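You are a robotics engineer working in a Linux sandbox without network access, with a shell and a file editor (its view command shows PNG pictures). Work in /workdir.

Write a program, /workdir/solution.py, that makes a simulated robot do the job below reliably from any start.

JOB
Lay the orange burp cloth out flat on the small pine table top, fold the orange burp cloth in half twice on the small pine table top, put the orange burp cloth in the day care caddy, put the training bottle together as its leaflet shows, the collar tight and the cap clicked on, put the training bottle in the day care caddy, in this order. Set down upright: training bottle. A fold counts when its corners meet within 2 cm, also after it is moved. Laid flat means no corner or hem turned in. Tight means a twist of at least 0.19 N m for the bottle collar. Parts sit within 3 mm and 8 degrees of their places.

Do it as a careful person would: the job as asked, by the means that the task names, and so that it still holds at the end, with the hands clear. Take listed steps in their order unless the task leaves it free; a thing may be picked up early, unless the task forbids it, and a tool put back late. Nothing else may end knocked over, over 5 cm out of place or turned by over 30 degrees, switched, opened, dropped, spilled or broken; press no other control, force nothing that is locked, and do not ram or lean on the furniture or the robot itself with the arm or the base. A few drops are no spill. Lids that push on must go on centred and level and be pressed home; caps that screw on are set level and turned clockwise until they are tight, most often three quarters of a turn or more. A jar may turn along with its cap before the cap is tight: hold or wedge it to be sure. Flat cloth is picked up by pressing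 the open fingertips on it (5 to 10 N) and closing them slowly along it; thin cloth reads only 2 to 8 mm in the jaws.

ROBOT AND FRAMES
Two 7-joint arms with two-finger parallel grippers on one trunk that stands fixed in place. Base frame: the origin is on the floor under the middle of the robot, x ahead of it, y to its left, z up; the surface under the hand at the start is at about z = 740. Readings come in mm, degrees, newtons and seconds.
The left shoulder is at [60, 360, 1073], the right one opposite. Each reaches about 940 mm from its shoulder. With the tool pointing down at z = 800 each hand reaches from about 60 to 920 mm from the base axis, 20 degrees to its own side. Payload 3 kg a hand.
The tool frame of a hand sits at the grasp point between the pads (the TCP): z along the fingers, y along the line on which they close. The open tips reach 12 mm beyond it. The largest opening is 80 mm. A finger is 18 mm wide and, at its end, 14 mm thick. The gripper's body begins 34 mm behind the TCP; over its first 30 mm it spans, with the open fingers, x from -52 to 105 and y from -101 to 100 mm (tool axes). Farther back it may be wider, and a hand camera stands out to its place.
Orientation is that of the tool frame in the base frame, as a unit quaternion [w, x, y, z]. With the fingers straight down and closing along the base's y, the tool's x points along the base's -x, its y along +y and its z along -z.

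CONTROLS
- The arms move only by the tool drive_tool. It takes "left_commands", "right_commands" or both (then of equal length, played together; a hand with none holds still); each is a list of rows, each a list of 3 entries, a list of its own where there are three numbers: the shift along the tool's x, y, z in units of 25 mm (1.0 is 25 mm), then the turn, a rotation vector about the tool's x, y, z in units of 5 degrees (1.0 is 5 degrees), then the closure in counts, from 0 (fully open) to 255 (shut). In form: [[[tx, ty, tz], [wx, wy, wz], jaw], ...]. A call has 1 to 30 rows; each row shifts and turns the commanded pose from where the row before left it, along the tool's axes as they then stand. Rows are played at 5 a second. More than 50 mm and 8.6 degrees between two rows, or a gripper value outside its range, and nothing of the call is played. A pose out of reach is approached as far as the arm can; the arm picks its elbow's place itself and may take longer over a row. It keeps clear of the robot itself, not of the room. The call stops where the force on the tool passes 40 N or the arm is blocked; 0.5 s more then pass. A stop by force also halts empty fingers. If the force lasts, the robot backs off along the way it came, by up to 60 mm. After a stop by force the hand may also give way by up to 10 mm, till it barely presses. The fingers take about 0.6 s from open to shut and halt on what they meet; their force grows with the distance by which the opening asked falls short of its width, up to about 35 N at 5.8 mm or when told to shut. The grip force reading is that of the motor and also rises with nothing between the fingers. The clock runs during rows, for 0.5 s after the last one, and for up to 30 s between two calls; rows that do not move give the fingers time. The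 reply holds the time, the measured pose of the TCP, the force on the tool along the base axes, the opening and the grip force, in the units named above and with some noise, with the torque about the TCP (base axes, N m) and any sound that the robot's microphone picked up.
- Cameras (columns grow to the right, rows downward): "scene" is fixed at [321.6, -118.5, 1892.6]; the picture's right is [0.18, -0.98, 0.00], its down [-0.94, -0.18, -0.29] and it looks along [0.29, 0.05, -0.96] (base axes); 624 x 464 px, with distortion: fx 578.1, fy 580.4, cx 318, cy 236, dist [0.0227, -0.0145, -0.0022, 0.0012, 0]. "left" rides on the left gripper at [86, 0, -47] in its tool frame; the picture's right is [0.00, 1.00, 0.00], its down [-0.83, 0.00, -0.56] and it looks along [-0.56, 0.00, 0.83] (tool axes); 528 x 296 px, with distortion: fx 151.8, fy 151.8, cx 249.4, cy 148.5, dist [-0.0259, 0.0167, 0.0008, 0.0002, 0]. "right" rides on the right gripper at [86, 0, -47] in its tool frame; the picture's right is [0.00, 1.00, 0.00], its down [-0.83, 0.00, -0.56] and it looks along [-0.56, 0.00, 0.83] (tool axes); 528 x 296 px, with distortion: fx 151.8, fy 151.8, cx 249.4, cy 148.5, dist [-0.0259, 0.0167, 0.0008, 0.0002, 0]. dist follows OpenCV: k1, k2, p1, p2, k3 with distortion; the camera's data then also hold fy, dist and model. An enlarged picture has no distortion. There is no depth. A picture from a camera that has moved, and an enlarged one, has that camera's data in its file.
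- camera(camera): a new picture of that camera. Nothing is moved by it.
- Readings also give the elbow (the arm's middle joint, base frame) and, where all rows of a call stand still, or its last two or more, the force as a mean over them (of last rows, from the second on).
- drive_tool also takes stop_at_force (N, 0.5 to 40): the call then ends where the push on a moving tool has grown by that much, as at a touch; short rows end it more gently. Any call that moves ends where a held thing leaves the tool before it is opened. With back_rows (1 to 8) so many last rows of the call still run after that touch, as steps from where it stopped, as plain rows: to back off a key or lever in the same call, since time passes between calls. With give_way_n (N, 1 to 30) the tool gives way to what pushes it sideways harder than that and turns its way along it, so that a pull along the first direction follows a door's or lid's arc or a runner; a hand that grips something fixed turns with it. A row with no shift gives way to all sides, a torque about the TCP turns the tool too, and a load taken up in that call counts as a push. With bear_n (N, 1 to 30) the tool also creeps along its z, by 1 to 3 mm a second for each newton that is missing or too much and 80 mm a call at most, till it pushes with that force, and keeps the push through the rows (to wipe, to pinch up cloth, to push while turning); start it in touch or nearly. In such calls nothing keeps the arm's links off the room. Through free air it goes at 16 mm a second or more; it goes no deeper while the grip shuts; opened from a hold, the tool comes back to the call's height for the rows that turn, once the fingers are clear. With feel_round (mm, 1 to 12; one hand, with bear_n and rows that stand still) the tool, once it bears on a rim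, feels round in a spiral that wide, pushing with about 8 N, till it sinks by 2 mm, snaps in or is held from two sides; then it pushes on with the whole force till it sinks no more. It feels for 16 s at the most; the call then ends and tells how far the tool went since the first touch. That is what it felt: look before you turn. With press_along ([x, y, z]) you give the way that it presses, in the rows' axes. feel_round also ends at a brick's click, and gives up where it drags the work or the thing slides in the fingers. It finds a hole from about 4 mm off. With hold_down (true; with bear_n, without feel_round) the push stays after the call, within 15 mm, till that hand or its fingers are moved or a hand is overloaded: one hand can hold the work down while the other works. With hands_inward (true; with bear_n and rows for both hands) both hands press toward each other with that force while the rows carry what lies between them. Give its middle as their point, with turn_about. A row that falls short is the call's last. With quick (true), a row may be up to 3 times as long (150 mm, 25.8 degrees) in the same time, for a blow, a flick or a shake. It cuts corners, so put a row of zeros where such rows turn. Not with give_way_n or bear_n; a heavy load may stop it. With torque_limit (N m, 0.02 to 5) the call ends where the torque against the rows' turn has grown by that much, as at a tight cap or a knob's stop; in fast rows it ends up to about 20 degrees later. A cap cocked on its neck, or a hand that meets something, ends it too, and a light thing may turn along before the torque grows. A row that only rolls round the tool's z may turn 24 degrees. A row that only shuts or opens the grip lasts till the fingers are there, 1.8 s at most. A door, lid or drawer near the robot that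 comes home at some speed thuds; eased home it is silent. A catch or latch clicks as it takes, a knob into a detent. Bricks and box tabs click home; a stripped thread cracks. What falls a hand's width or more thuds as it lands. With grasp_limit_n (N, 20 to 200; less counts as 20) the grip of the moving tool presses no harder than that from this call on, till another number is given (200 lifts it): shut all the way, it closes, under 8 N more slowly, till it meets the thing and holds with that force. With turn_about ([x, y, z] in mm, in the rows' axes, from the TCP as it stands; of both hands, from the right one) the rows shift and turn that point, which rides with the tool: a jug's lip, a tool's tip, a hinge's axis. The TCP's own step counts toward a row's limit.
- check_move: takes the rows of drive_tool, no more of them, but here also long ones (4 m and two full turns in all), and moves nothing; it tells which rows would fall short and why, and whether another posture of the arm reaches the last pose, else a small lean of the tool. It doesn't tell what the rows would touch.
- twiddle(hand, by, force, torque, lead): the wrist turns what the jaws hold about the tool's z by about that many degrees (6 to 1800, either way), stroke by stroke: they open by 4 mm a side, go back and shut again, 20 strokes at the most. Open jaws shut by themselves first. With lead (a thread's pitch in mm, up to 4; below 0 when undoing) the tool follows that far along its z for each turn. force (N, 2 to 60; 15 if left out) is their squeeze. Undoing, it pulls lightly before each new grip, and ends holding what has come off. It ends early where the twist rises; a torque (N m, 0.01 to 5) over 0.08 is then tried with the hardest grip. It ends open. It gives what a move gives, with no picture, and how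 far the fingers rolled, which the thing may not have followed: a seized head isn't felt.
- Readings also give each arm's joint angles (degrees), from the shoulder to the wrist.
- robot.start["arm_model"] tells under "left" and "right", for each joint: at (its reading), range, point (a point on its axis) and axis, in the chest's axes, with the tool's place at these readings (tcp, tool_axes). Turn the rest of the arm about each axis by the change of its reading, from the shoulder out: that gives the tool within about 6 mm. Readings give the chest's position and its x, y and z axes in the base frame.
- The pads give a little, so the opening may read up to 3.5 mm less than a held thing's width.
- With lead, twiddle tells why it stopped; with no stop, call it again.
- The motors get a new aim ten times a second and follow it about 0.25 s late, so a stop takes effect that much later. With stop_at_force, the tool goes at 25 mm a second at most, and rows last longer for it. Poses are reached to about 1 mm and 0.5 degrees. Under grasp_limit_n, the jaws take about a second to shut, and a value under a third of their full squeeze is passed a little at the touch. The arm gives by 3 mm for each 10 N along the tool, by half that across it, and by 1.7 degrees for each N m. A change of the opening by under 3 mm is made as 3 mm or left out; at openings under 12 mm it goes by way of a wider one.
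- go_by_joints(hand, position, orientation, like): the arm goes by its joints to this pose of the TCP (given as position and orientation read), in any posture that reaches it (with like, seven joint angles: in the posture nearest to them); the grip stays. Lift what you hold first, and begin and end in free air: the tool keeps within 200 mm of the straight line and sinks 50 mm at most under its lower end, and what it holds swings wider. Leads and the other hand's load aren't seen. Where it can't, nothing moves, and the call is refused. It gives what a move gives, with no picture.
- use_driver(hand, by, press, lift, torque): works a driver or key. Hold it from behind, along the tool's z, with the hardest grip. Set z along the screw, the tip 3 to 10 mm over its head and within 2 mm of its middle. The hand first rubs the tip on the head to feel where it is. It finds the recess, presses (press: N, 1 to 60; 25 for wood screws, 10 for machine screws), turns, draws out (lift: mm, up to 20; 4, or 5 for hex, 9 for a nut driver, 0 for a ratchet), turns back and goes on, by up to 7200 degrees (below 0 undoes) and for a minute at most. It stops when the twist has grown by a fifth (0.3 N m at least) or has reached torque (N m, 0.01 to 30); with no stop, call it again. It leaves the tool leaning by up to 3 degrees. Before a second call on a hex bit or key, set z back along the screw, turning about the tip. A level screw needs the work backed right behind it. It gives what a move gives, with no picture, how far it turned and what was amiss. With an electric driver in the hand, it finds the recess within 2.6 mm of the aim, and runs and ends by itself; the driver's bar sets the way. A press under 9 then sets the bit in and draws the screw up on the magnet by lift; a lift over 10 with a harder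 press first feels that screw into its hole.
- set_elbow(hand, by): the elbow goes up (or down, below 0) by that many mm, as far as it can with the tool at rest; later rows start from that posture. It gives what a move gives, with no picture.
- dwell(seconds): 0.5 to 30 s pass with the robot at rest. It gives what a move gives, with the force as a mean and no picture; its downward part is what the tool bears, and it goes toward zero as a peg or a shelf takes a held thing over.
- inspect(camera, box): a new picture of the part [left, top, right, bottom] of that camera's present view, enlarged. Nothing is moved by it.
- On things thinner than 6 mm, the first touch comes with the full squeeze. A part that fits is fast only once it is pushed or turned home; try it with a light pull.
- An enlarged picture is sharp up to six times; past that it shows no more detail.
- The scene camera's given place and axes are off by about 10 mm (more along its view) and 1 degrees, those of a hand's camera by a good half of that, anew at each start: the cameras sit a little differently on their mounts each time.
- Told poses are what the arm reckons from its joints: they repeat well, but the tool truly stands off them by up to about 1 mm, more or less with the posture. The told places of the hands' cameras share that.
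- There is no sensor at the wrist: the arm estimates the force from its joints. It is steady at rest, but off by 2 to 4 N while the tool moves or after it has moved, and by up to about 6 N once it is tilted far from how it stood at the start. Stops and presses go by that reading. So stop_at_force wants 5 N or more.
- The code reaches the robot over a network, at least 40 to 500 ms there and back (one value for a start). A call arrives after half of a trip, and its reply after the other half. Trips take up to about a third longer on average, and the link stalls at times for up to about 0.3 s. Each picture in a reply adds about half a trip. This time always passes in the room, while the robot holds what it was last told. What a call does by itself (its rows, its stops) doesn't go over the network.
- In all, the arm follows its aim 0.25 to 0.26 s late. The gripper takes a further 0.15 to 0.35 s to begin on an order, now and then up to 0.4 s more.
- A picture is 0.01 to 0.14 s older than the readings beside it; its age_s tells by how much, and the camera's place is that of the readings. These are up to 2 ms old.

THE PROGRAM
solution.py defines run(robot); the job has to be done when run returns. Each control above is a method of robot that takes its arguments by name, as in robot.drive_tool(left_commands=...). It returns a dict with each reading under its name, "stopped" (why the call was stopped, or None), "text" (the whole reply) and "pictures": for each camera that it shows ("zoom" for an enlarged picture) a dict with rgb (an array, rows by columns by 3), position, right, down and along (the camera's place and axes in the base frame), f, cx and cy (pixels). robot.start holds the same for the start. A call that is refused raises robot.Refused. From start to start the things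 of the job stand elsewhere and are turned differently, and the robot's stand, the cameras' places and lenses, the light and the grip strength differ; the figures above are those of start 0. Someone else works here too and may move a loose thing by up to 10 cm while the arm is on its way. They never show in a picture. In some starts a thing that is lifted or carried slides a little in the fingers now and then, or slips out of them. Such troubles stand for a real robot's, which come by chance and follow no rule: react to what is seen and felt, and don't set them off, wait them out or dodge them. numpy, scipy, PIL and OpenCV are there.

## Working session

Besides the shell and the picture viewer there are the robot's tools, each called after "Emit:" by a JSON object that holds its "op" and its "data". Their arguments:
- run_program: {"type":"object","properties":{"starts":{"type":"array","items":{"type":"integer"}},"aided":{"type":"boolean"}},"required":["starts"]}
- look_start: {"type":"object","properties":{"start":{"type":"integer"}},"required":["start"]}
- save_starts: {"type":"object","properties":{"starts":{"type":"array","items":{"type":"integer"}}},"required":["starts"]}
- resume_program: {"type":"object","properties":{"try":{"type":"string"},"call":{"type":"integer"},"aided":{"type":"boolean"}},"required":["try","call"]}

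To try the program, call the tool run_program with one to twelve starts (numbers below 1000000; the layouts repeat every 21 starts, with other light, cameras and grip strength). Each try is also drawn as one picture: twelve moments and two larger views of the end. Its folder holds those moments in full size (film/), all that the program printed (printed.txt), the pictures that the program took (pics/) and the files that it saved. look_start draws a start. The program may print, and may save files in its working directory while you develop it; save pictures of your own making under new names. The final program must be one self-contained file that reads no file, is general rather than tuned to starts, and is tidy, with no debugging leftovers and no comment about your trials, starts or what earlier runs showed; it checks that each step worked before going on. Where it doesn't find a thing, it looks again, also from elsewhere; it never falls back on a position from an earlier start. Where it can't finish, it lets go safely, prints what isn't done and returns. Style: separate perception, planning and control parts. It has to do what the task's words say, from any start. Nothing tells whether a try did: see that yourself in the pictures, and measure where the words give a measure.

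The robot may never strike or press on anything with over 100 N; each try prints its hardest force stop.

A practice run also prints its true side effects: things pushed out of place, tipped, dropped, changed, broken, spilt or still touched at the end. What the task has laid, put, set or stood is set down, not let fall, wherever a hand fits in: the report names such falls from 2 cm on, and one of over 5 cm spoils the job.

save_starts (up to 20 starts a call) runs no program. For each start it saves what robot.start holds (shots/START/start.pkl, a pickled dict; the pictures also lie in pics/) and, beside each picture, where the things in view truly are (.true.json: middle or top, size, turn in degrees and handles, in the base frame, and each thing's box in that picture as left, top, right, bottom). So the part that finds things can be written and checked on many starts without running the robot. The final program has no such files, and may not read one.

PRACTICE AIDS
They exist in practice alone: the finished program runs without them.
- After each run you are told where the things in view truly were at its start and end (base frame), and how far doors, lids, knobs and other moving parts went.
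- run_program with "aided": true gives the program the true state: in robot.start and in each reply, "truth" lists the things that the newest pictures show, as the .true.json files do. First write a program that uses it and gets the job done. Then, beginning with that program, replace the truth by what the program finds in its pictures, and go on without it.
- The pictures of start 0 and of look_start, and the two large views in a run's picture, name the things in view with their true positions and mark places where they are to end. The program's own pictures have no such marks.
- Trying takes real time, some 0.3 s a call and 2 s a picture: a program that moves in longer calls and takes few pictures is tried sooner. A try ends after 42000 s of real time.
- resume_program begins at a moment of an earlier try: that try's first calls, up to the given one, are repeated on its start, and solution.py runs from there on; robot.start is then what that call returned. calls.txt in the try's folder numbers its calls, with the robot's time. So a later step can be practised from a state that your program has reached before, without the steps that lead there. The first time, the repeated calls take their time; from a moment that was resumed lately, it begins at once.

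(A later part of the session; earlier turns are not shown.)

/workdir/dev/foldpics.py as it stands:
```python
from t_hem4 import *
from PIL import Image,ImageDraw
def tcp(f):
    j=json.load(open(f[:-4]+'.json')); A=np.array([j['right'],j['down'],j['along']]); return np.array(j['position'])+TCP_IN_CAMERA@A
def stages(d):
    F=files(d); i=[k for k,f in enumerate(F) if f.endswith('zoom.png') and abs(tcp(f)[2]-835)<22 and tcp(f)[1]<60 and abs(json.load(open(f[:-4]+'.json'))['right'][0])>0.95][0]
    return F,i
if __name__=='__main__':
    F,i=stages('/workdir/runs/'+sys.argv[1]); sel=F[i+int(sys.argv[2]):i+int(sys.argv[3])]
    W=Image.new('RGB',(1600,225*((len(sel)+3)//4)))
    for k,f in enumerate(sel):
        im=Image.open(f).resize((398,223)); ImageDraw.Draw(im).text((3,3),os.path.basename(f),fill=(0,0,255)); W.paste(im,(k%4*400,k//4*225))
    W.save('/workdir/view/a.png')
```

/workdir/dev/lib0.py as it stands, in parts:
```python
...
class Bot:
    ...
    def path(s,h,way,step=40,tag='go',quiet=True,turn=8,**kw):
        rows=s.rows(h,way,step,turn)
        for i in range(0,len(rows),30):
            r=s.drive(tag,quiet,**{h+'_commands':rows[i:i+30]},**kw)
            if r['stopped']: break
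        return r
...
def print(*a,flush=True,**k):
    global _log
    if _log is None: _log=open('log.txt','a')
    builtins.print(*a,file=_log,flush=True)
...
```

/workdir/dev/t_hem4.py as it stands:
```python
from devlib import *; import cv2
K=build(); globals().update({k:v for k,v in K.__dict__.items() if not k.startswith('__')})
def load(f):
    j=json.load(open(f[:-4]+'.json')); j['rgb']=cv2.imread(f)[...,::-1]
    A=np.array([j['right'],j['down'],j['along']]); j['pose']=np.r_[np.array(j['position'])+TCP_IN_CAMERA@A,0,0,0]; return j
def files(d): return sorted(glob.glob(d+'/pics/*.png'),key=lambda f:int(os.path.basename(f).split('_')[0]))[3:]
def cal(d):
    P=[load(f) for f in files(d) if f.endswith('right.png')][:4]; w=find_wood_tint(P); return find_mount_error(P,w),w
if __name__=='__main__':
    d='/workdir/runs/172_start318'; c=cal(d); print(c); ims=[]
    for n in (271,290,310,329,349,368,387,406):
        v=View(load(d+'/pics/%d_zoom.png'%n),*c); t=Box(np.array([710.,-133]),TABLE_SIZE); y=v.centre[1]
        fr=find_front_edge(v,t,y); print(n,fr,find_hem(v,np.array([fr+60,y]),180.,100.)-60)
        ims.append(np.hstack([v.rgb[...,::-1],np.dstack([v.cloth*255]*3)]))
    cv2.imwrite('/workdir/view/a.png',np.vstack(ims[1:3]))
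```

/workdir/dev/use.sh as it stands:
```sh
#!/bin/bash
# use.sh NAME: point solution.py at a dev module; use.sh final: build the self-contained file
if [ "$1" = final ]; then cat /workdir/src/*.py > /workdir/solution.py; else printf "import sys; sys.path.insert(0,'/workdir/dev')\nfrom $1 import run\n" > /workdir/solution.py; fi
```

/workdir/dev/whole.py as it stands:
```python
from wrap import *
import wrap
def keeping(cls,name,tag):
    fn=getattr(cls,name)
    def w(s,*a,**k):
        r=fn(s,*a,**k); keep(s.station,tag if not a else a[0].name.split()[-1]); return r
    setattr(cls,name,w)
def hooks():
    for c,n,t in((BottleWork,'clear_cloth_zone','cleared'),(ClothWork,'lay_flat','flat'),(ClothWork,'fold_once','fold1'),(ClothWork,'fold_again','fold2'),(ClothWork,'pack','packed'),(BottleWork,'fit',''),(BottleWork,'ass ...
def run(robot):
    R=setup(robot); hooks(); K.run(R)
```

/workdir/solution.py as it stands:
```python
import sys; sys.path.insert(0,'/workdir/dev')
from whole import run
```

```bash
cd /workdir/dev; cat > t_seq.py <<'E'
from foldpics import *
d='/workdir/runs/'+sys.argv[1]; F=files(d)
print(len(F))
out=[]
for f in F:
    j=json.load(open(f[:-4]+'.json'))
    out.append('%s%s'%(os.path.basename(f)[:5],np.round(j['position'] if f.endswith('zoom.png') else tcp(f)).astype(int).tolist()))
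print(' '.join(out[int(sys.argv[2]):]).replace(', ',','))
print(json.load(open(F[-1][:-4]+'.json')).keys())
E
python t_seq.py 194_start388 45; python t_seq.py 194_start396 45
```

```text
78
335_z[565,309,911] 346_z[453,85,934] 355_z[453,85,954] 358_z[336,289,922] 370_z[337,262,927] 373_z[323,279,901] 382_z[452,85,925] 441_z[452,84,955] 444_z[324,279,901] 454_z[450,92,925] 465_z[450,91,955] 468_z[558,398,914] 479_z[451,91,938] 488_z[450,92,967] 491_z[487,256,924] 501_z[450,92,960] 510_z[450,91,994] 513_z[428,351,909] 522_z[416,-70,971] 537_z[449,93,993] 540_z[429,349,909] 549_z[416,-71,972] 563_z[372,25,994] 578_z[373,24,994] 592_z[375,22,994] 595_z[455,92,993] 599_z[800,274,915] 610_z[454,91,977] 633_r[543,-379,1053] 637_z[520,-397,1040] 641_z[428,-68,1023] 644_z[435,-61,1023] 659_z[267,-397,1032]
dict_keys(['position', 'right', 'down', 'along', 'f', 'cx', 'cy', 'age_s'])
92
288_z[500,-58,1080] 293_r[500,-56,849] 309_z[423,-60,1020] 313_z[270,-55,970] 316_r[426,-54,851] 328_z[412,-60,1021] 332_z[270,-59,970] 335_r[417,-60,851] 348_z[414,-59,1020] 352_z[269,-60,970] 365_z[469,-160,887] 375_z[510,-55,1020] 381_r[541,-380,1055] 386_r[515,-65,850] 403_z[327,-59,1020] 406_z[270,-61,970] 433_z[520,-396,1040] 440_z[535,356,980] 451_z[450,86,984] 455_z[753,348,910] 466_z[450,86,935] 475_z[450,86,955] 479_z[297,344,938] 490_z[282,204,944] 493_z[274,232,912] 505_z[276,227,918] 508_z[304,235,900] 517_z[448,86,924] 529_z[449,87,955] 532_z[403,254,914] 541_z[448,87,937] 550_z[449,87,967] 553_z[629,248,924] 563_z[450,87,960] 572_z[448,87,994] 575_z[397,259,908] 585_z[413,-74,972] 599_z[368,21,994] 614_z[370,20,994] 628_z[373,20,994] 631_z[456,86,994] 634_z[791,251,915] 644_z[456,85,977] 667_r[541,-379,1055] 671_z[520,-397,1040] 675_z[418,-66,1023] 690_z[266,-396,1031]
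dict_keys(['position', 'right', 'down', 'along', 'f', 'cx', 'cy', 'age_s'])
```

```bash
cd /workdir; cat > dev/t_dur.py <<'E'
import sys
L=[l.split() for l in open('/workdir/runs/%s/calls.txt'%sys.argv[1])]
a,b=int(sys.argv[2]),int(sys.argv[3]); o=''
for p,l in zip(L,L[1:]):
    if a<=int(l[0])<=b: o+=('\n[%s %s] '%(l[0],l[3][:4]) if l[3] in('inspect','camera') else '%.1f%s '%(float(l[1])-float(p[1]),'' if l[3]=='drive_tool' else l[3][0]))+' '.join(l[4:])
print(o)
E
python dev/t_dur.py 194_start388 320 610; python dev/t_dur.py 194_start396 440 640; python dev/t_dur.py 195_start396 505 600
```

```text
1.0 0.7 2.2 1.2 0.9 1.4 
[326 insp] 1.4 0.8 
[329 insp] 1.2 2.2 2.4 1.1 2.4 2.2 2.3 0.8 
[338 insp] 1.2 6.6 4.1 1.5 0.7 0.8 4.5 0.8 0.7 5.8 0.8 0.7 5.7 0.7 0.8 3.1 0.7 0.8 3.3 0.8 0.7 5.6 0.7 0.8 6.5 2.1 0.8 0.7 3.4 0.7 0.8 5.9 0.7 0.7 4.4 0.8 0.8 6.7 0.7 0.8 1.9 0.7 0.9 0.8 4.0 0.7 6.6 4.5 1.6 1.0 1.3 1.0 1.7 0.8 
[393 insp] 1.9 0.9 
[396 insp] 1.1 2.2 2.2 1.1 2.2 2.2 2.3 0.8 
[405 insp] 1.2 6.6 4.1 1.4 1.3 1.2 0.9 1.0 0.7 0.8 
[416 insp] 2.7 1.0 
[419 insp] 1.4 1.2 2.3 1.2 3.3 1.3 2.2 2.4 0.7 
[429 insp] 1.2 1.1 1.6 1.1 1.0 0.7 0.8 0.8 
[438 insp] 1.6 1.0 
[441 insp] 1.4 1.4 2.5 1.2 1.6 2.3 2.2 0.7 
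[450 insp] 1.2 1.1 1.6 1.2 0.9 0.8 0.9 0.8 
[459 insp] 2.0 1.1 
[462 insp] 1.4 1.3 2.2 1.1 2.6 2.8 2.5 0.8 
[471 insp] 1.0 0.7 4.4 0.7 6.6 6.6 2.4 1.2 0.9 1.3 1.0 4.4 0.7 
[485 insp] 2.0 1.1 
[488 insp] 1.4 1.4 2.3 1.2 2.7 2.7 3.1 0.8 
[497 insp] 1.4 2.9 1.6 1.1 5.6 0.9 1.2 0.9 1.0 0.8 6.3 0.8 
[510 insp] 1.4 1.6 1.1 1.9 1.5 6.3 1.1 1.6 0.9 1.0 0.9 4.2 0.7 
[524 insp] 1.4 1.5 1.2 2.1 1.5 6.2 1.2 1.6 1.0 1.0 0.9 4.2 0.7 
[538 insp] 2.6 0.7 
[541 insp] 2.6 2.5 1.1 
[545 insp] 1.2 1.9 2.2 1.1 5.5 0.9 2.7 2.4 0.7 
[555 insp] 1.2 2.7 1.3 1.2 0.9 1.0 3.2 0.7 1.6 1.5 1.2 1.6 0.9 1.0 0.7 2.7 2.1 1.4g 0.7 3.4 0.7 
[577 came] 1.3 3.7 0.8 
[581 insp] 3.2 2.0g 0.8 
[585 insp] 0.8 0.8 
[588 insp] 1.2 2.2 2.1 1.0 4.2 0.8 1.7 1.3g 3.6 3.5 2.0 1.0 0.9 1.4 
[603 insp] 3.4 1.0g 1.2 1.0g 
1.4 
[441 insp] 1.3 0.8 
[444 insp] 1.2 2.2 2.2 1.2 1.0 0.8 1.8 1.2 1.0 1.5 
[455 insp] 1.5 0.8 
[458 insp] 1.3 2.2 2.1 1.3 2.0 2.2 2.6 0.8 
[467 insp] 1.2 6.6 4.2 1.4 1.5 1.2 1.0 1.0 0.8 0.8 
[478 insp] 1.7 1.0 
[481 insp] 1.9 1.2 2.0 1.0 1.4 2.9 2.3 1.0 
[490 insp] 1.3 1.2 1.5 1.2 1.0 0.8 1.0 0.8 
[499 insp] 2.3 0.9 
[502 insp] 1.5 1.4 2.4 1.1 2.5 2.4 2.6 0.8 
[511 insp] 1.2 1.0 1.4 1.0 1.0 0.8 1.0 0.8 
[520 insp] 4.7 1.2 
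[523 insp] 1.4 1.4 2.2 1.1 3.9 2.8 2.6 0.8 
[532 insp] 1.3 0.8 3.0 1.5 1.2 5.6 1.0 1.5 1.0 1.0 1.0 6.4 0.7 
[546 insp] 1.4 1.6 1.2 1.9 1.6 6.2 1.1 1.7 0.9 1.0 1.0 4.2 0.8 
[560 insp] 1.4 1.6 1.2 2.0 1.6 6.2 1.2 1.6 1.0 1.0 1.0 4.2 0.8 
[574 insp] 2.7 0.7 
[577 insp] 2.7 1.0 
[580 insp] 1.2 2.0 2.0 1.2 4.8 2.8 2.6 0.8 
[589 insp] 1.3 0.8 2.2 1.3 1.2 1.0 1.2 3.0 0.7 1.6 1.6 1.6 1.6 1.0 1.1 2.9 1.4 1.9g 0.8 3.5 0.8 
[611 came] 1.3 3.8 0.8 
[615 insp] 3.2 1.4g 1.6 
[619 insp] 1.4 2.2 2.1 1.0 4.1 0.8 1.7 1.3g 3.6 3.6 2.0 1.2 1.0 1.4 
[634 insp] 3.3 1.2g 1.2 1.1g 
1.7 1.1 1.7 1.6 6.2 1.2 1.4 1.0 1.0 1.0 4.3 0.8 
[517 insp] 1.7 1.6 1.2 1.8 1.6 6.6 1.2 1.6 1.0 1.0 1.0 4.2 0.9 
[531 insp] 2.7 0.8 
[534 insp] 2.7 1.0 
[537 insp] 1.2 2.0 2.0 1.2 5.1 2.8 2.4 0.8 
[546 insp] 1.1 0.8 6.0 0.8 6.6 6.6 1.9 1.2 1.0 1.4 1.0 2.7 0.8 
[560 insp] 2.7 1.1 
[563 insp] 1.2 2.0 2.0 1.2 5.2 2.8 2.4 0.8 
[572 insp] 1.2 2.2 1.4 1.0 1.0 1.0 2.8 0.8 1.6 1.5 1.6 1.6 1.0 1.0 0.8 2.8 1.4 1.8g 0.8 3.6 0.8 
[594 came] 1.3 3.7 0.8 
[598 insp] 2.5 1.4g 
```

```bash
cd /workdir; dev/use.sh peek; : > dev/results.txt
```

```text
(no output)
```

Emit:
{"op": "resume_program", "data": {"try": "194_start388", "call": 392, "aided": true}}

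```text
start 388: the program ran to its end; ended at 605 s after 4 calls; force stops 0; side effects: none; picture: runs/196_start388/film.png
truly, at the start (base frame, mm): orange burp cloth middle [418.0, -59.0, 751.0], its own corners [[327.0, -161.0, 741.0], [565.0, -220.0, 746.0], [512.0, 46.0, 741.0], [271.0, 100.0, 742.0]], 60% lying open; small pine table top top [610.0, -83.0, 740.0], turned 90.0 degrees; day caddy top [470.0, -395.0, 744.0], turned -90.0 degrees; training bottle middle [430.0, 146.0, 789.0], turned 98.0 degrees; name band middle [563.0, 223.0, 749.0], turned 32.0 degrees; handle ring middle [331.0, 217.0, 757.0], turned 99.0 degrees; air vent middle [554.0, 313.0, 751.0], turned 22.0 degrees; bottle nipple middle [655.0, 73.0, 758.0], turned 28.0 degrees; bottle collar middle [428.0, 264.0, 752.0], turned -31.0 degrees; travel cap middle [800.0, 190.0, 761.0], turned 80.0 degrees; day care caddy middle [470.0, -395.0, 770.0], turned -90.0 degrees; bottle leaflet middle [827.0, -102.0, 873.0], turned -87.0 degrees; chocolate chip blondie middle [510.0, 483.0, 754.0], turned -93.0 degrees
truly, at the end (base frame, mm): orange burp cloth middle [480.0, -395.0, 746.0], its own corners [[389.0, -329.0, 745.0], [387.0, -331.0, 745.0], [390.0, -342.0, 748.0], [387.0, -334.0, 747.0]], 27% lying open; small pine table top top [610.0, -83.0, 740.0], turned 90.0 degrees; day caddy top [470.0, -395.0, 744.0], turned -90.0 degrees; training bottle middle [454.0, 6.0, 789.0], turned 105.0 degrees; name band middle [454.0, 6.0, 754.0], turned 35.0 degrees; handle ring middle [326.0, 194.0, 757.0], turned 107.0 degrees; air vent middle [554.0, 313.0, 751.0], turned 22.0 degrees; bottle nipple middle [487.0, 170.0, 758.0], turned 30.0 degrees;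 bottle collar middle [428.0, 264.0, 752.0], turned -31.0 degrees; travel cap middle [800.0, 190.0, 761.0], turned 80.0 degrees; day care caddy middle [470.0, -395.0, 770.0], turned -90.0 degrees; bottle leaflet middle [827.0, -102.0, 873.0], turned -87.0 degrees
```

Emit:
{"op": "resume_program", "data": {"try": "194_start388", "call": 600, "aided": true}}

```text
start 388: the program ran to its end; ended at 931 s after 4 calls; force stops 1, the hardest at 54 N; side effects: none; picture: runs/197_start388/film.png
truly, at the start (base frame, mm): orange burp cloth middle [418.0, -59.0, 751.0], its own corners [[327.0, -161.0, 741.0], [565.0, -220.0, 746.0], [512.0, 46.0, 741.0], [271.0, 100.0, 742.0]], 60% lying open; small pine table top top [610.0, -83.0, 740.0], turned 90.0 degrees; day caddy top [470.0, -395.0, 744.0], turned -90.0 degrees; training bottle middle [430.0, 146.0, 789.0], turned 98.0 degrees; name band middle [563.0, 223.0, 749.0], turned 32.0 degrees; handle ring middle [331.0, 217.0, 757.0], turned 99.0 degrees; air vent middle [554.0, 313.0, 751.0], turned 22.0 degrees; bottle nipple middle [655.0, 73.0, 758.0], turned 28.0 degrees; bottle collar middle [428.0, 264.0, 752.0], turned -31.0 degrees; travel cap middle [800.0, 190.0, 761.0], turned 80.0 degrees; day care caddy middle [470.0, -395.0, 770.0], turned -90.0 degrees; bottle leaflet middle [827.0, -102.0, 873.0], turned -87.0 degrees; chocolate chip blondie middle [510.0, 483.0, 754.0], turned -93.0 degrees
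truly, at the end (base frame, mm): orange burp cloth middle [480.0, -395.0, 746.0], its own corners [[389.0, -329.0, 745.0], [387.0, -331.0, 745.0], [390.0, -342.0, 748.0], [387.0, -334.0, 747.0]], 27% lying open; small pine table top top [610.0, -83.0, 740.0], turned 90.0 degrees; training bottle middle [341.0, -396.0, 793.0], turned -2.0 degrees; name band middle [342.0, -396.0, 758.0], turned -72.0 degrees; handle ring middle [341.0, -395.0, 839.0], turned 3.0 degrees; bottle collar middle [341.0, -396.0, 842.0], turned -15.0 degrees; travel cap middle [341.0, -396.0, 869.0], turned 15.0 degrees; day care caddy middle [470.0, -395.0, 770.0], turned -90.0 degrees; lemon bar middle [400.0, 483.0, 754.0], turned -89.0 degrees; chocolate chip blondie middle [510.0, 483.0, 754.0], turned -93.0 degrees; small baking sheet middle [455.0, 520.0, 746.0], turned -90.0 degrees; fudge brownie middle [400.0, 558.0, 754.0], turned -87.0 degrees; raspberry bar middle [510.0, 558.0, 754.0], turned -91.0 degrees
```

```bash
cd /workdir; cat dev/results.txt | cut -c1-400; grep -l "passed 40\|over 40\|40 N" runs/*/calls.log | tail -30; grep -h "STOP\|stopped" runs/1[5-9][0-9]_*/calls.log | sed 's/.*\(STOP\|stopped\)//' | sed 's/row [0-9]\+/row N/g' | cut -c1-90 | sort | uniq -c | sort -rn | head -20
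```

```text
196 {'stopped': None, 'left_position': [454.6, -1.9, 908.2], 'left_force': [-1.2, -0.5, -1.0], 'left_width': 78.4, 'left_grasp_force': 0.1, 'right_position': [569.5, -320.3, 1089.3], 'right_force': [-2.3, 0.6, -0.7], 'right_width': 80.0, 'right_grasp_force': 0.0}
196 TRUE [[389,-329,745],[387,-331,745],[390,-342,748],[387,-334,747]] top 761 0.27 gaps [3, 9, 13]
197 {'stopped': None, 'left_position': [401.8, 379.6, 1089.2], 'left_force': [0.2, -0.6, -1.1], 'left_width': 0.8, 'left_grasp_force': 0.0, 'right_position': [346.9, -398.0, 869.5], 'right_force': [-2.4, 1.3, -0.8], 'right_width': 71.6, 'right_grasp_force': 0.1}
197 TRUE [[389,-329,745],[387,-331,745],[390,-342,748],[387,-334,747]] top 761 0.27 gaps [3, 9, 13]
runs/156_start269/calls.log
runs/156_start275/calls.log
runs/156_start277/calls.log
runs/156_start279/calls.log
runs/162_start278/calls.log
runs/163_start278/calls.log
runs/163_start282/calls.log
runs/163_start283/calls.log
runs/163_start285/calls.log
runs/163_start288/calls.log
runs/163_start290/calls.log
runs/168_start291/calls.log
runs/168_start293/calls.log
runs/168_start294/calls.log
runs/168_start295/calls.log
runs/168_start296/calls.log
runs/168_start298/calls.log
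runs/168_start299/calls.log
runs/168_start305/calls.log
runs/185_start341/calls.log
runs/185_start345/calls.log
runs/185_start347/calls.log
runs/185_start349/calls.log
runs/185_start351/calls.log
runs/193_start347/calls.log
runs/193_start370/calls.log
runs/193_start376/calls.log
runs/193_start385/calls.log
runs/195_start388/calls.log
runs/195_start396/calls.log
    471  in row N (right hand): the force on the tool changed by as much as was asked; the command
    404  in row N (left hand): the force on the tool changed by as much as was asked; the commande
      6  in row N (left hand): the held thing left the tool; the commanded pose is now the measure
      3  in row N (left hand): the force on the tool passed its limit at 40 N (the readings are fr
      1  in row N (left hand): the force on the tool passed its limit at 60 N (the readings are fr
      1  in row N (left hand): the force on the tool passed its limit at 45 N (the readings are fr
```

```bash
cd /workdir; for f in $(grep -l "passed its limit" runs/1[5-9][0-9]_*/calls.log); do echo "== $f"; grep -B5 -A3 "passed its limit" $f | cut -c1-260; done | head -70
```

```text
== runs/156_start265/calls.log
404 619.2 drive_tool  l[1] [536.2, -0.9, 877.0] F[0.1, -1.5, -1.1] Tz-0.21 w58.6 g19.1 E[212, 225, 1329] ["left joints allow a turn about the tool's z of: [200.0, -200.0]"]
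405 624.4 drive_tool  l[23] [458.6, 304.4, 876.0] F[0.1, -2.0, 0.5] Tz-0.06 w58.6 g18.5 E[131, 354, 1391] ["left joints allow a turn about the tool's z of: [130.0, -190.0]"]
406 625.3 drive_tool  l[1] [459.9, 304.7, 877.1] F[-0.7, -2.0, 0.4] Tz-0.07 w58.6 g18.3 E[131, 354, 1391] ["left joints allow a turn about the tool's z of: [130.0, -190.0]"]
407 632.0 drive_tool {'stop_at_force': 6.0} l[30] [460.0, 304.7, 802.2] F[0.1, 0.0, 0.9] Tz0.02 w58.6 g18.7 E[202, 313, 1363] ["left joints allow a turn about the tool's z of: [180.0, -240.0]"]
408 637.2 drive_tool {'stop_at_force': 6.0} l[20] [460.3, 304.2, 753.0] F[-0.4, -1.3, 5.0] Tz0.11 w57.8 g19.6 E[249, 305, 1332] ["left joints allow a turn about the tool's z of: [180.0, -250.0]"]
409 638.4 drive_tool  l[1] [459.2, 303.5, 753.0] F[0.5, -1.0, 2.5] Tz-0.04 w77.8 g0.0 E[250, 304, 1332] ["left joints allow a turn about the tool's z of: [180.0, -250.0]", 'stopped in row 1 (left hand): the force on the tool passed its limit at 45 N (the readi
410 639.5 drive_tool  l[2] [459.5, 303.4, 762.5] F[1.1, -0.9, 0.5] Tz-0.21 w78.0 g0.0 E[241, 305, 1340] ["left joints allow a turn about the tool's z of: [180.0, -240.0]"]
411 640.9 drive_tool  l[4] [458.5, 303.8, 858.3] F[-0.2, -0.7, -0.4] Tz-0.22 w78.0 g0.0 E[147, 344, 1386] ["left joints allow a turn about the tool's z of: [130.0, -190.0]"]
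# leave left handle ring -> None
== runs/156_start279/calls.log
449 809.2 drive_tool  l[4] [538.4, 1.7, 884.9] F[-0.2, 0.0, -0.2] Tz0.11 w50.0 g0.1 E[230, 255, 1332] ["left joints allow a turn about the tool's z of: [270.0, -120.0]"]
450 811.0 drive_tool {'stop_at_force': 7.0} l[5] [538.6, 1.6, 862.9] F[0.2, -0.6, 0.3] Tz0.16 w50.0 g0.1 E[238, 249, 1323] ["left joints allow a turn about the tool's z of: [270.0, -120.0]"]
451 812.5 drive_tool {'bear_n': 6} l[3] [538.8, 1.6, 857.4] F[-0.4, 0.0, 3.8] Tz0.12 w50.0 g0.0 E[242, 249, 1321] ["left joints allow a turn about the tool's z of: [270.0, -120.0]"]
452 814.6 drive_tool {'grasp_limit_n': 200} l[2] [539.0, 1.6, 857.6] F[0.9, -1.8, 3.1] Tz0.09 w44.0 g25.6 E[241, 248, 1320] ["left joints allow a turn about the tool's z of: [270.0, -120.0]"]
453 816.5 drive_tool {'bear_n': 30} l[5] [539.5, 1.1, 857.5] F[-6.2, 5.3, 29.5] Tz0.06 w44.0 g26.3 E[242, 247, 1319] ["left joints allow a turn about the tool's z of: [270.0, -120.0]"]
454 817.8 drive_tool {'bear_n': 30, 'torque_limit': 1.0} l[28] [540.4, -0.3, 857.7] F[-1.5, 1.4, 4.2] Tz0.01 w44.0 g25.9 E[244, 248, 1319] ["left joints allow a turn about the tool's z of: [270.0, -130.0]", 'stopped in row 3 (left hand): the force on the tool 
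# roll 140.00 5.00 -> stopped in row 3 (left hand): the force on the tool passed its limit at 40 N (the readings are from after the stop); the commanded pose is now the measured one
455 819.3 drive_tool {'bear_n': 4} l[3] [540.5, -0.4, 857.7] F[-1.2, 1.4, 4.1] Tz0.03 w44.0 g26.1 E[244, 248, 1319] ["left joints allow a turn about the tool's z of: [270.0, -130.0]"]
456 820.7 drive_tool  l[1] [540.7, -0.6, 857.5] F[-0.2, 0.9, 3.8] Tz0.06 w53.8 g0.1 E[244, 248, 1319] ["left joints allow a turn about the tool's z of: [270.0, -130.0]"]
457 822.0 drive_tool  l[2] [540.6, -0.4, 867.0] F[0.6, 0.5, -1.2] Tz-0.07 w53.9 g0.0 E[240, 251, 1323] ["left joints allow a turn about the tool's z of: [270.0, -130.0]"]
== runs/163_start280/calls.log
444 None inspect {'camera': 'left', 'box': [149, 64, 356, 181]} 
# find_upright ((nipple 740.00)) [395.7 150.3] [436.7 191.3] -> ([415.4 170.3] 0.82) (err [0.4 0.3] tz 740.00 tilt 0)
# hover_over left nipple (0) -> [415.4 170.3 776.3 -83.1   0.   -0. ]
445 659.9 drive_tool  l[4] [416.0, 170.8, 793.1] F[-0.3, -0.4, -1.0] Tz-0.08 w38.5 g0.0 E[200, 287, 1359] ["left joints allow a turn about the tool's z of: [200.0, -220.0]"]
446 661.3 drive_tool {'stop_at_force': 9.0} l[4] [416.4, 170.4, 776.4] F[-0.7, -0.2, -0.9] Tz0.08 w38.5 g0.0 E[214, 280, 1349] ["left joints allow a turn about the tool's z of: [200.0, -220.0]"]
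447 663.3 drive_tool {'grasp_limit_n': 20} l[3] [416.5, 170.5, 776.3] F[-0.1, 0.8, -0.9] Tz0.09 w11.0 g3.8 E[215, 281, 1350] ["left joints allow a turn about the tool's z of: [200.0, -220.0]", 'stopped in row 1 (left hand): the force on the tool passed its lim
448 664.5 drive_tool  l[3] [414.8, 170.0, 791.0] F[-0.2, -1.1, -1.2] Tz0.02 w10.3 g17.9 E[202, 289, 1358] ["left joints allow a turn about the tool's z of: [200.0, -220.0]"]
# take left nipple (0) -> [415.4 170.3 776.3 -83.1   0.   -0. ]
# plan_low_carry left [414.8 170.  791.  -83.1   0.2   0. ] [536.2   2.1 912.3 -81.9   0.    0. ] nipple -> ([466.8  98.  791.  -82.6   0.1   0. ])
== runs/168_start299/calls.log
# look_from_above -11.30 ->
422 688.5 drive_tool  l[4] [465.9, 1.9, 884.0] F[1.6, 0.3, -0.2] Tz0.09 w50.4 g0.0 E[206, 278, 1353] ["left joints allow a turn about the tool's z of: [280.0, -90.0]"]
423 690.2 drive_tool {'stop_at_force': 7.0} l[5] [466.6, 2.4, 862.4] F[1.5, 1.4, -1.6] Tz0.04 w50.4 g0.2 E[218, 273, 1344] ["left joints allow a turn about the tool's z of: [280.0, -90.0]"]
424 691.6 drive_tool {'bear_n': 6} l[3] [467.0, 1.9, 858.0] F[0.0, 0.5, 7.7] Tz0.21 w50.4 g0.0 E[220, 272, 1343] ["left joints allow a turn about the tool's z of: [280.0, -130.0]"]
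425 693.6 drive_tool {'grasp_limit_n': 200} l[2] [467.3, 1.9, 858.0] F[1.2, -0.4, 7.0] Tz0.06 w43.8 g30.8 E[222, 272, 1342] ["left joints allow a turn about the tool's z of: [280.0, -130.0]"]
426 695.8 drive_tool {'bear_n': 30} l[5] [468.8, 0.7, 858.0] F[2.4, 1.7, -0.2] Tz-0.1 w43.8 g30.9 E[222, 271, 1342] ["left joints allow a turn about the tool's z of: [280.0, -130.0]", 'stopped in row 5 (left hand): the force on the tool passed its limit at 40 
427 702.1 drive_tool {'bear_n': 30, 'torque_limit': 1.0} l[28] [469.9, -1.2, 856.6] F[-1.5, 3.7, 30.9] Tz0.04 w43.8 g30.7 E[265, 320, 1324] ["left joints allow a turn about the tool's z of: [140.0, -270.0]"]
# roll 140.00 5.00 -> None
428 703.4 drive_tool {'bear_n': 4} l[3] [469.4, -0.2, 857.1] F[2.5, -1.9, 5.1] Tz0.1 w43.8 g31.2 E[264, 321, 1325] ["left joints allow a turn about the tool's z of: [140.0, -270.0]"]
```

Emit:
{"op": "resume_program", "data": {"try": "194_start388", "call": 566, "aided": true}}

```text
start 388: the program ran to its end; ended at 879 s after 4 calls; force stops 0; side effects: tb hood is still touched; picture: runs/198_start388/film.png
truly, at the start (base frame, mm): orange burp cloth middle [418.0, -59.0, 751.0], its own corners [[327.0, -161.0, 741.0], [565.0, -220.0, 746.0], [512.0, 46.0, 741.0], [271.0, 100.0, 742.0]], 60% lying open; small pine table top top [610.0, -83.0, 740.0], turned 90.0 degrees; day caddy top [470.0, -395.0, 744.0], turned -90.0 degrees; training bottle middle [430.0, 146.0, 789.0], turned 98.0 degrees; name band middle [563.0, 223.0, 749.0], turned 32.0 degrees; handle ring middle [331.0, 217.0, 757.0], turned 99.0 degrees; air vent middle [554.0, 313.0, 751.0], turned 22.0 degrees; bottle nipple middle [655.0, 73.0, 758.0], turned 28.0 degrees; bottle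 collar middle [428.0, 264.0, 752.0], turned -31.0 degrees; travel cap middle [800.0, 190.0, 761.0], turned 80.0 degrees; day care caddy middle [470.0, -395.0, 770.0], turned -90.0 degrees; bottle leaflet middle [827.0, -102.0, 873.0], turned -87.0 degrees; chocolate chip blondie middle [510.0, 483.0, 754.0], turned -93.0 degrees
truly, at the end (base frame, mm): orange burp cloth middle [480.0, -395.0, 746.0], its own corners [[389.0, -329.0, 745.0], [387.0, -331.0, 745.0], [390.0, -342.0, 748.0], [387.0, -334.0, 747.0]], 27% lying open; small pine table top top [610.0, -83.0, 740.0], turned 90.0 degrees; day caddy top [470.0, -395.0, 744.0], turned -90.0 degrees; training bottle middle [459.0, 4.0, 789.0], turned 62.0 degrees; name band middle [459.0, 5.0, 754.0], turned -6.0 degrees; handle ring middle [459.0, 4.0, 835.0], turned 65.0 degrees; bottle collar middle [459.0, 4.0, 837.0], turned 52.0 degrees; travel cap middle [459.0, 4.0, 865.0], turned 83.0 degrees; day care caddy middle [470.0, -395.0, 770.0], turned -90.0 degrees; bottle leaflet middle [827.0, -102.0, 873.0], turned -87.0 degrees
```

```bash
cd /workdir; tail -2 dev/results.txt | cut -c1-400; dev/use.sh final; cmp solution.py data/solution_run194.py && echo same
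```

```text
198 {'stopped': None, 'left_position': [460.6, 2.9, 898.9], 'left_force': [-0.6, 1.9, 29.3], 'left_width': 0.0, 'left_grasp_force': 0.0, 'right_position': [569.4, -320.1, 1089.6], 'right_force': [-0.7, 0.2, -1.6], 'right_width': 80.0, 'right_grasp_force': 0.1}
198 TRUE [[389,-329,745],[387,-331,745],[390,-342,748],[387,-334,747]] top 761 0.27 gaps [3, 9, 13]
same
```

```bash
cd /workdir; wc -l runs/19[678]_start388/calls.txt; tail -3 runs/197_start388/calls.txt; python - <<'E'
import numpy as np
def T(r): return np.array([float(l.split()[1]) for l in open(f'/workdir/runs/{r}/calls.txt')])
a=np.diff(T('194_start388'))
for r in('197_start388','198_start388'):
    b=np.diff(T(r)); n=min(len(a),len(b))-4
    print(r,[(i+2,round(a[i],1),round(b[i],1)) for i in range(n) if abs(a[i]-b[i])>0.25])
E
```

```text
  396 runs/196_start388/calls.txt
  604 runs/197_start388/calls.txt
  570 runs/198_start388/calls.txt
 1570 total
602 930.3 s camera
603 930.4 s camera
604 930.5 s inspect
197_start388 [(478, np.float64(2.4), np.float64(2.9)), (542, np.float64(2.6), np.float64(1.9)), (543, np.float64(2.5), np.float64(1.7)), (556, np.float64(1.2), np.float64(1.5)), (557, np.float64(2.7), np.float64(2.1)), (566, np.float64(1.2), np.float64(1.5)), (567, np.float64(1.6), np.float64(0.6)), (572, np.float64(2.1), np.float64(1.4)), (582, np.float64(3.2), np.float64(2.4)), (583, np.float64(2.0), np.float64(1.4)), (591, np.float64(2.1), np.float64(2.4))]
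198_start388 [(542, np.float64(2.6), np.float64(1.8)), (543, np.float64(2.5), np.float64(2.0)), (557, np.float64(2.7), np.float64(2.2)), (566, np.float64(1.2), np.float64(1.6))]
```

```bash
cd /workdir; for f in runs/195_*/calls.log runs/185_*/calls.log runs/168_*/calls.log runs/163_*/calls.log; do grep -B7 "# press_cap_home" $f | grep "bear_n" | awk -v f=$(basename $(dirname $f)) 'BEGIN{printf "%s ",f}{match($0,/\[[0-9.-]+, [0-9.-]+, [0-9.]+\] F\[[^]]*\]/); s=substr($0,RSTART,RLENGTH); n=split(s,a,/[][, F]+/); printf "z%s F%s %s| ",a[4],a[7],($0~/click/?"CLICK ":"")}END{print ""}'; done; grep -h -i "click" runs/195_*/calls.log | cut -c1-330 | head -4
```

```text
195_start388 z900.4 F5.3 | z899.2 F17.1 | z898.9 F28.6 | z898.9 F30.8 | 
195_start396 z902.9 F2.0 | z900.0 F16.9 | z898.9 F29.5 | z898.8 F31.6 | 
185_start333 
185_start341 
185_start344 
185_start345 
185_start346 
185_start347 
185_start348 
185_start349 
185_start350 
185_start351 
168_start291 z903.0 F1.0 | z899.9 F17.1 | z898.9 F27.8 | z898.9 F30.3 | 
168_start292 z903.4 F5.8 | z898.8 F16.8 | z898.7 F29.7 | z898.6 F31.1 | 
168_start293 z901.9 F0.3 | z899.7 F17.1 | z898.6 F30.8 | z898.6 F30.5 | 
168_start294 z900.5 F2.2 | z899.3 F18.6 | z899.0 F30.3 | z899.0 F30.1 | 
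168_start295 z900.6 F2.5 | z900.3 F17.1 | z899.2 F30.5 | z899.2 F30.2 | 
168_start296 
168_start297 z901.7 F1.2 | z898.9 F18.7 | z898.6 F33.2 | z898.6 F30.2 | 
168_start298 z900.3 F9.2 | z899.1 F18.6 | z898.9 F29.7 | z898.8 F30.7 | 
168_start299 z900.1 F3.8 | z899.8 F17.1 | z898.7 F29.4 | z898.7 F29.1 | 
168_start300 z900.3 F6.8 | z899.9 F16.1 | z898.7 F30.7 | z898.7 F30.3 | 
168_start304 
168_start305 z900.5 F2.5 | z900.1 F15.5 | z899.2 F28.1 | z899.2 F31.2 | 
163_start278 
163_start280 z900.3 F7.7 | z899.3 F17.7 | z899.0 F29.4 | z899.0 F29.6 | 
163_start281 z905.2 F3.0 | z899.5 F15.3 | z899.0 F29.5 | z899.0 F30.4 | 
163_start282 z901.4 F0.9 | z899.8 F17.7 | z899.1 F29.6 | z899.0 F31.2 | 
163_start283 z900.0 F6.8 | z899.6 F18.6 | z898.6 F29.2 | z898.6 F31.0 | 
163_start284 z904.4 F1.5 | z898.8 F17.7 | z898.7 F28.2 | z898.6 F28.2 | 
163_start285 z903.9 F1.4 | z900.6 F17.5 | z899.5 F30.2 | z899.4 F29.7 | 
163_start286 
163_start287 z900.4 F1.8 | z898.9 F17.0 | z898.9 F29.4 | z898.9 F31.7 | 
163_start288 z906.2 F3.2 | z900.6 F16.3 | z899.4 F30.9 | z899.3 F29.5 | 
163_start289 z900.4 F0.8 | z899.2 F15.5 | z898.9 F28.8 | z898.9 F28.6 | 
163_start290 z900.3 F4.2 | z899.9 F18.5 | z899.0 F29.7 | z898.9 F28.6 | 
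```

```bash
cd /workdir; grep -h -o -i "[^'\"]*\(click\|sound\|heard\|thud\)[^'\"]*" runs/*/calls.log | sed 's/[0-9.]\+/N/g' | cut -c1-100 | sort | uniq -c | sort -rn | head; grep -n "SEAT_Z =" -A2 src/*.py; grep -n "^CAP =" src/*.py
```

```text
     87 heard: snap
      9 heard: thud
src/40_things.py:35:SEAT_Z = {BAND: 744.0, RING: 818.0, VENT: 828.0, NIPPLE: 840.0, COLLAR: 825.5, CAP: 844.0}
src/40_things.py-36-WHOLE = Part("training bottle", BOTTLE.colour, ((32, 0), (33, 22), (30, 83), (26, 116), (17, 147)), 58, 147)
src/40_things.py-37-
src/40_things.py:33:CAP = Part("cap", Colour(66, 25, 0.22, 0.82), ((25.5, 0), (25.5, 12), (17, 43)), 27, 43)
```

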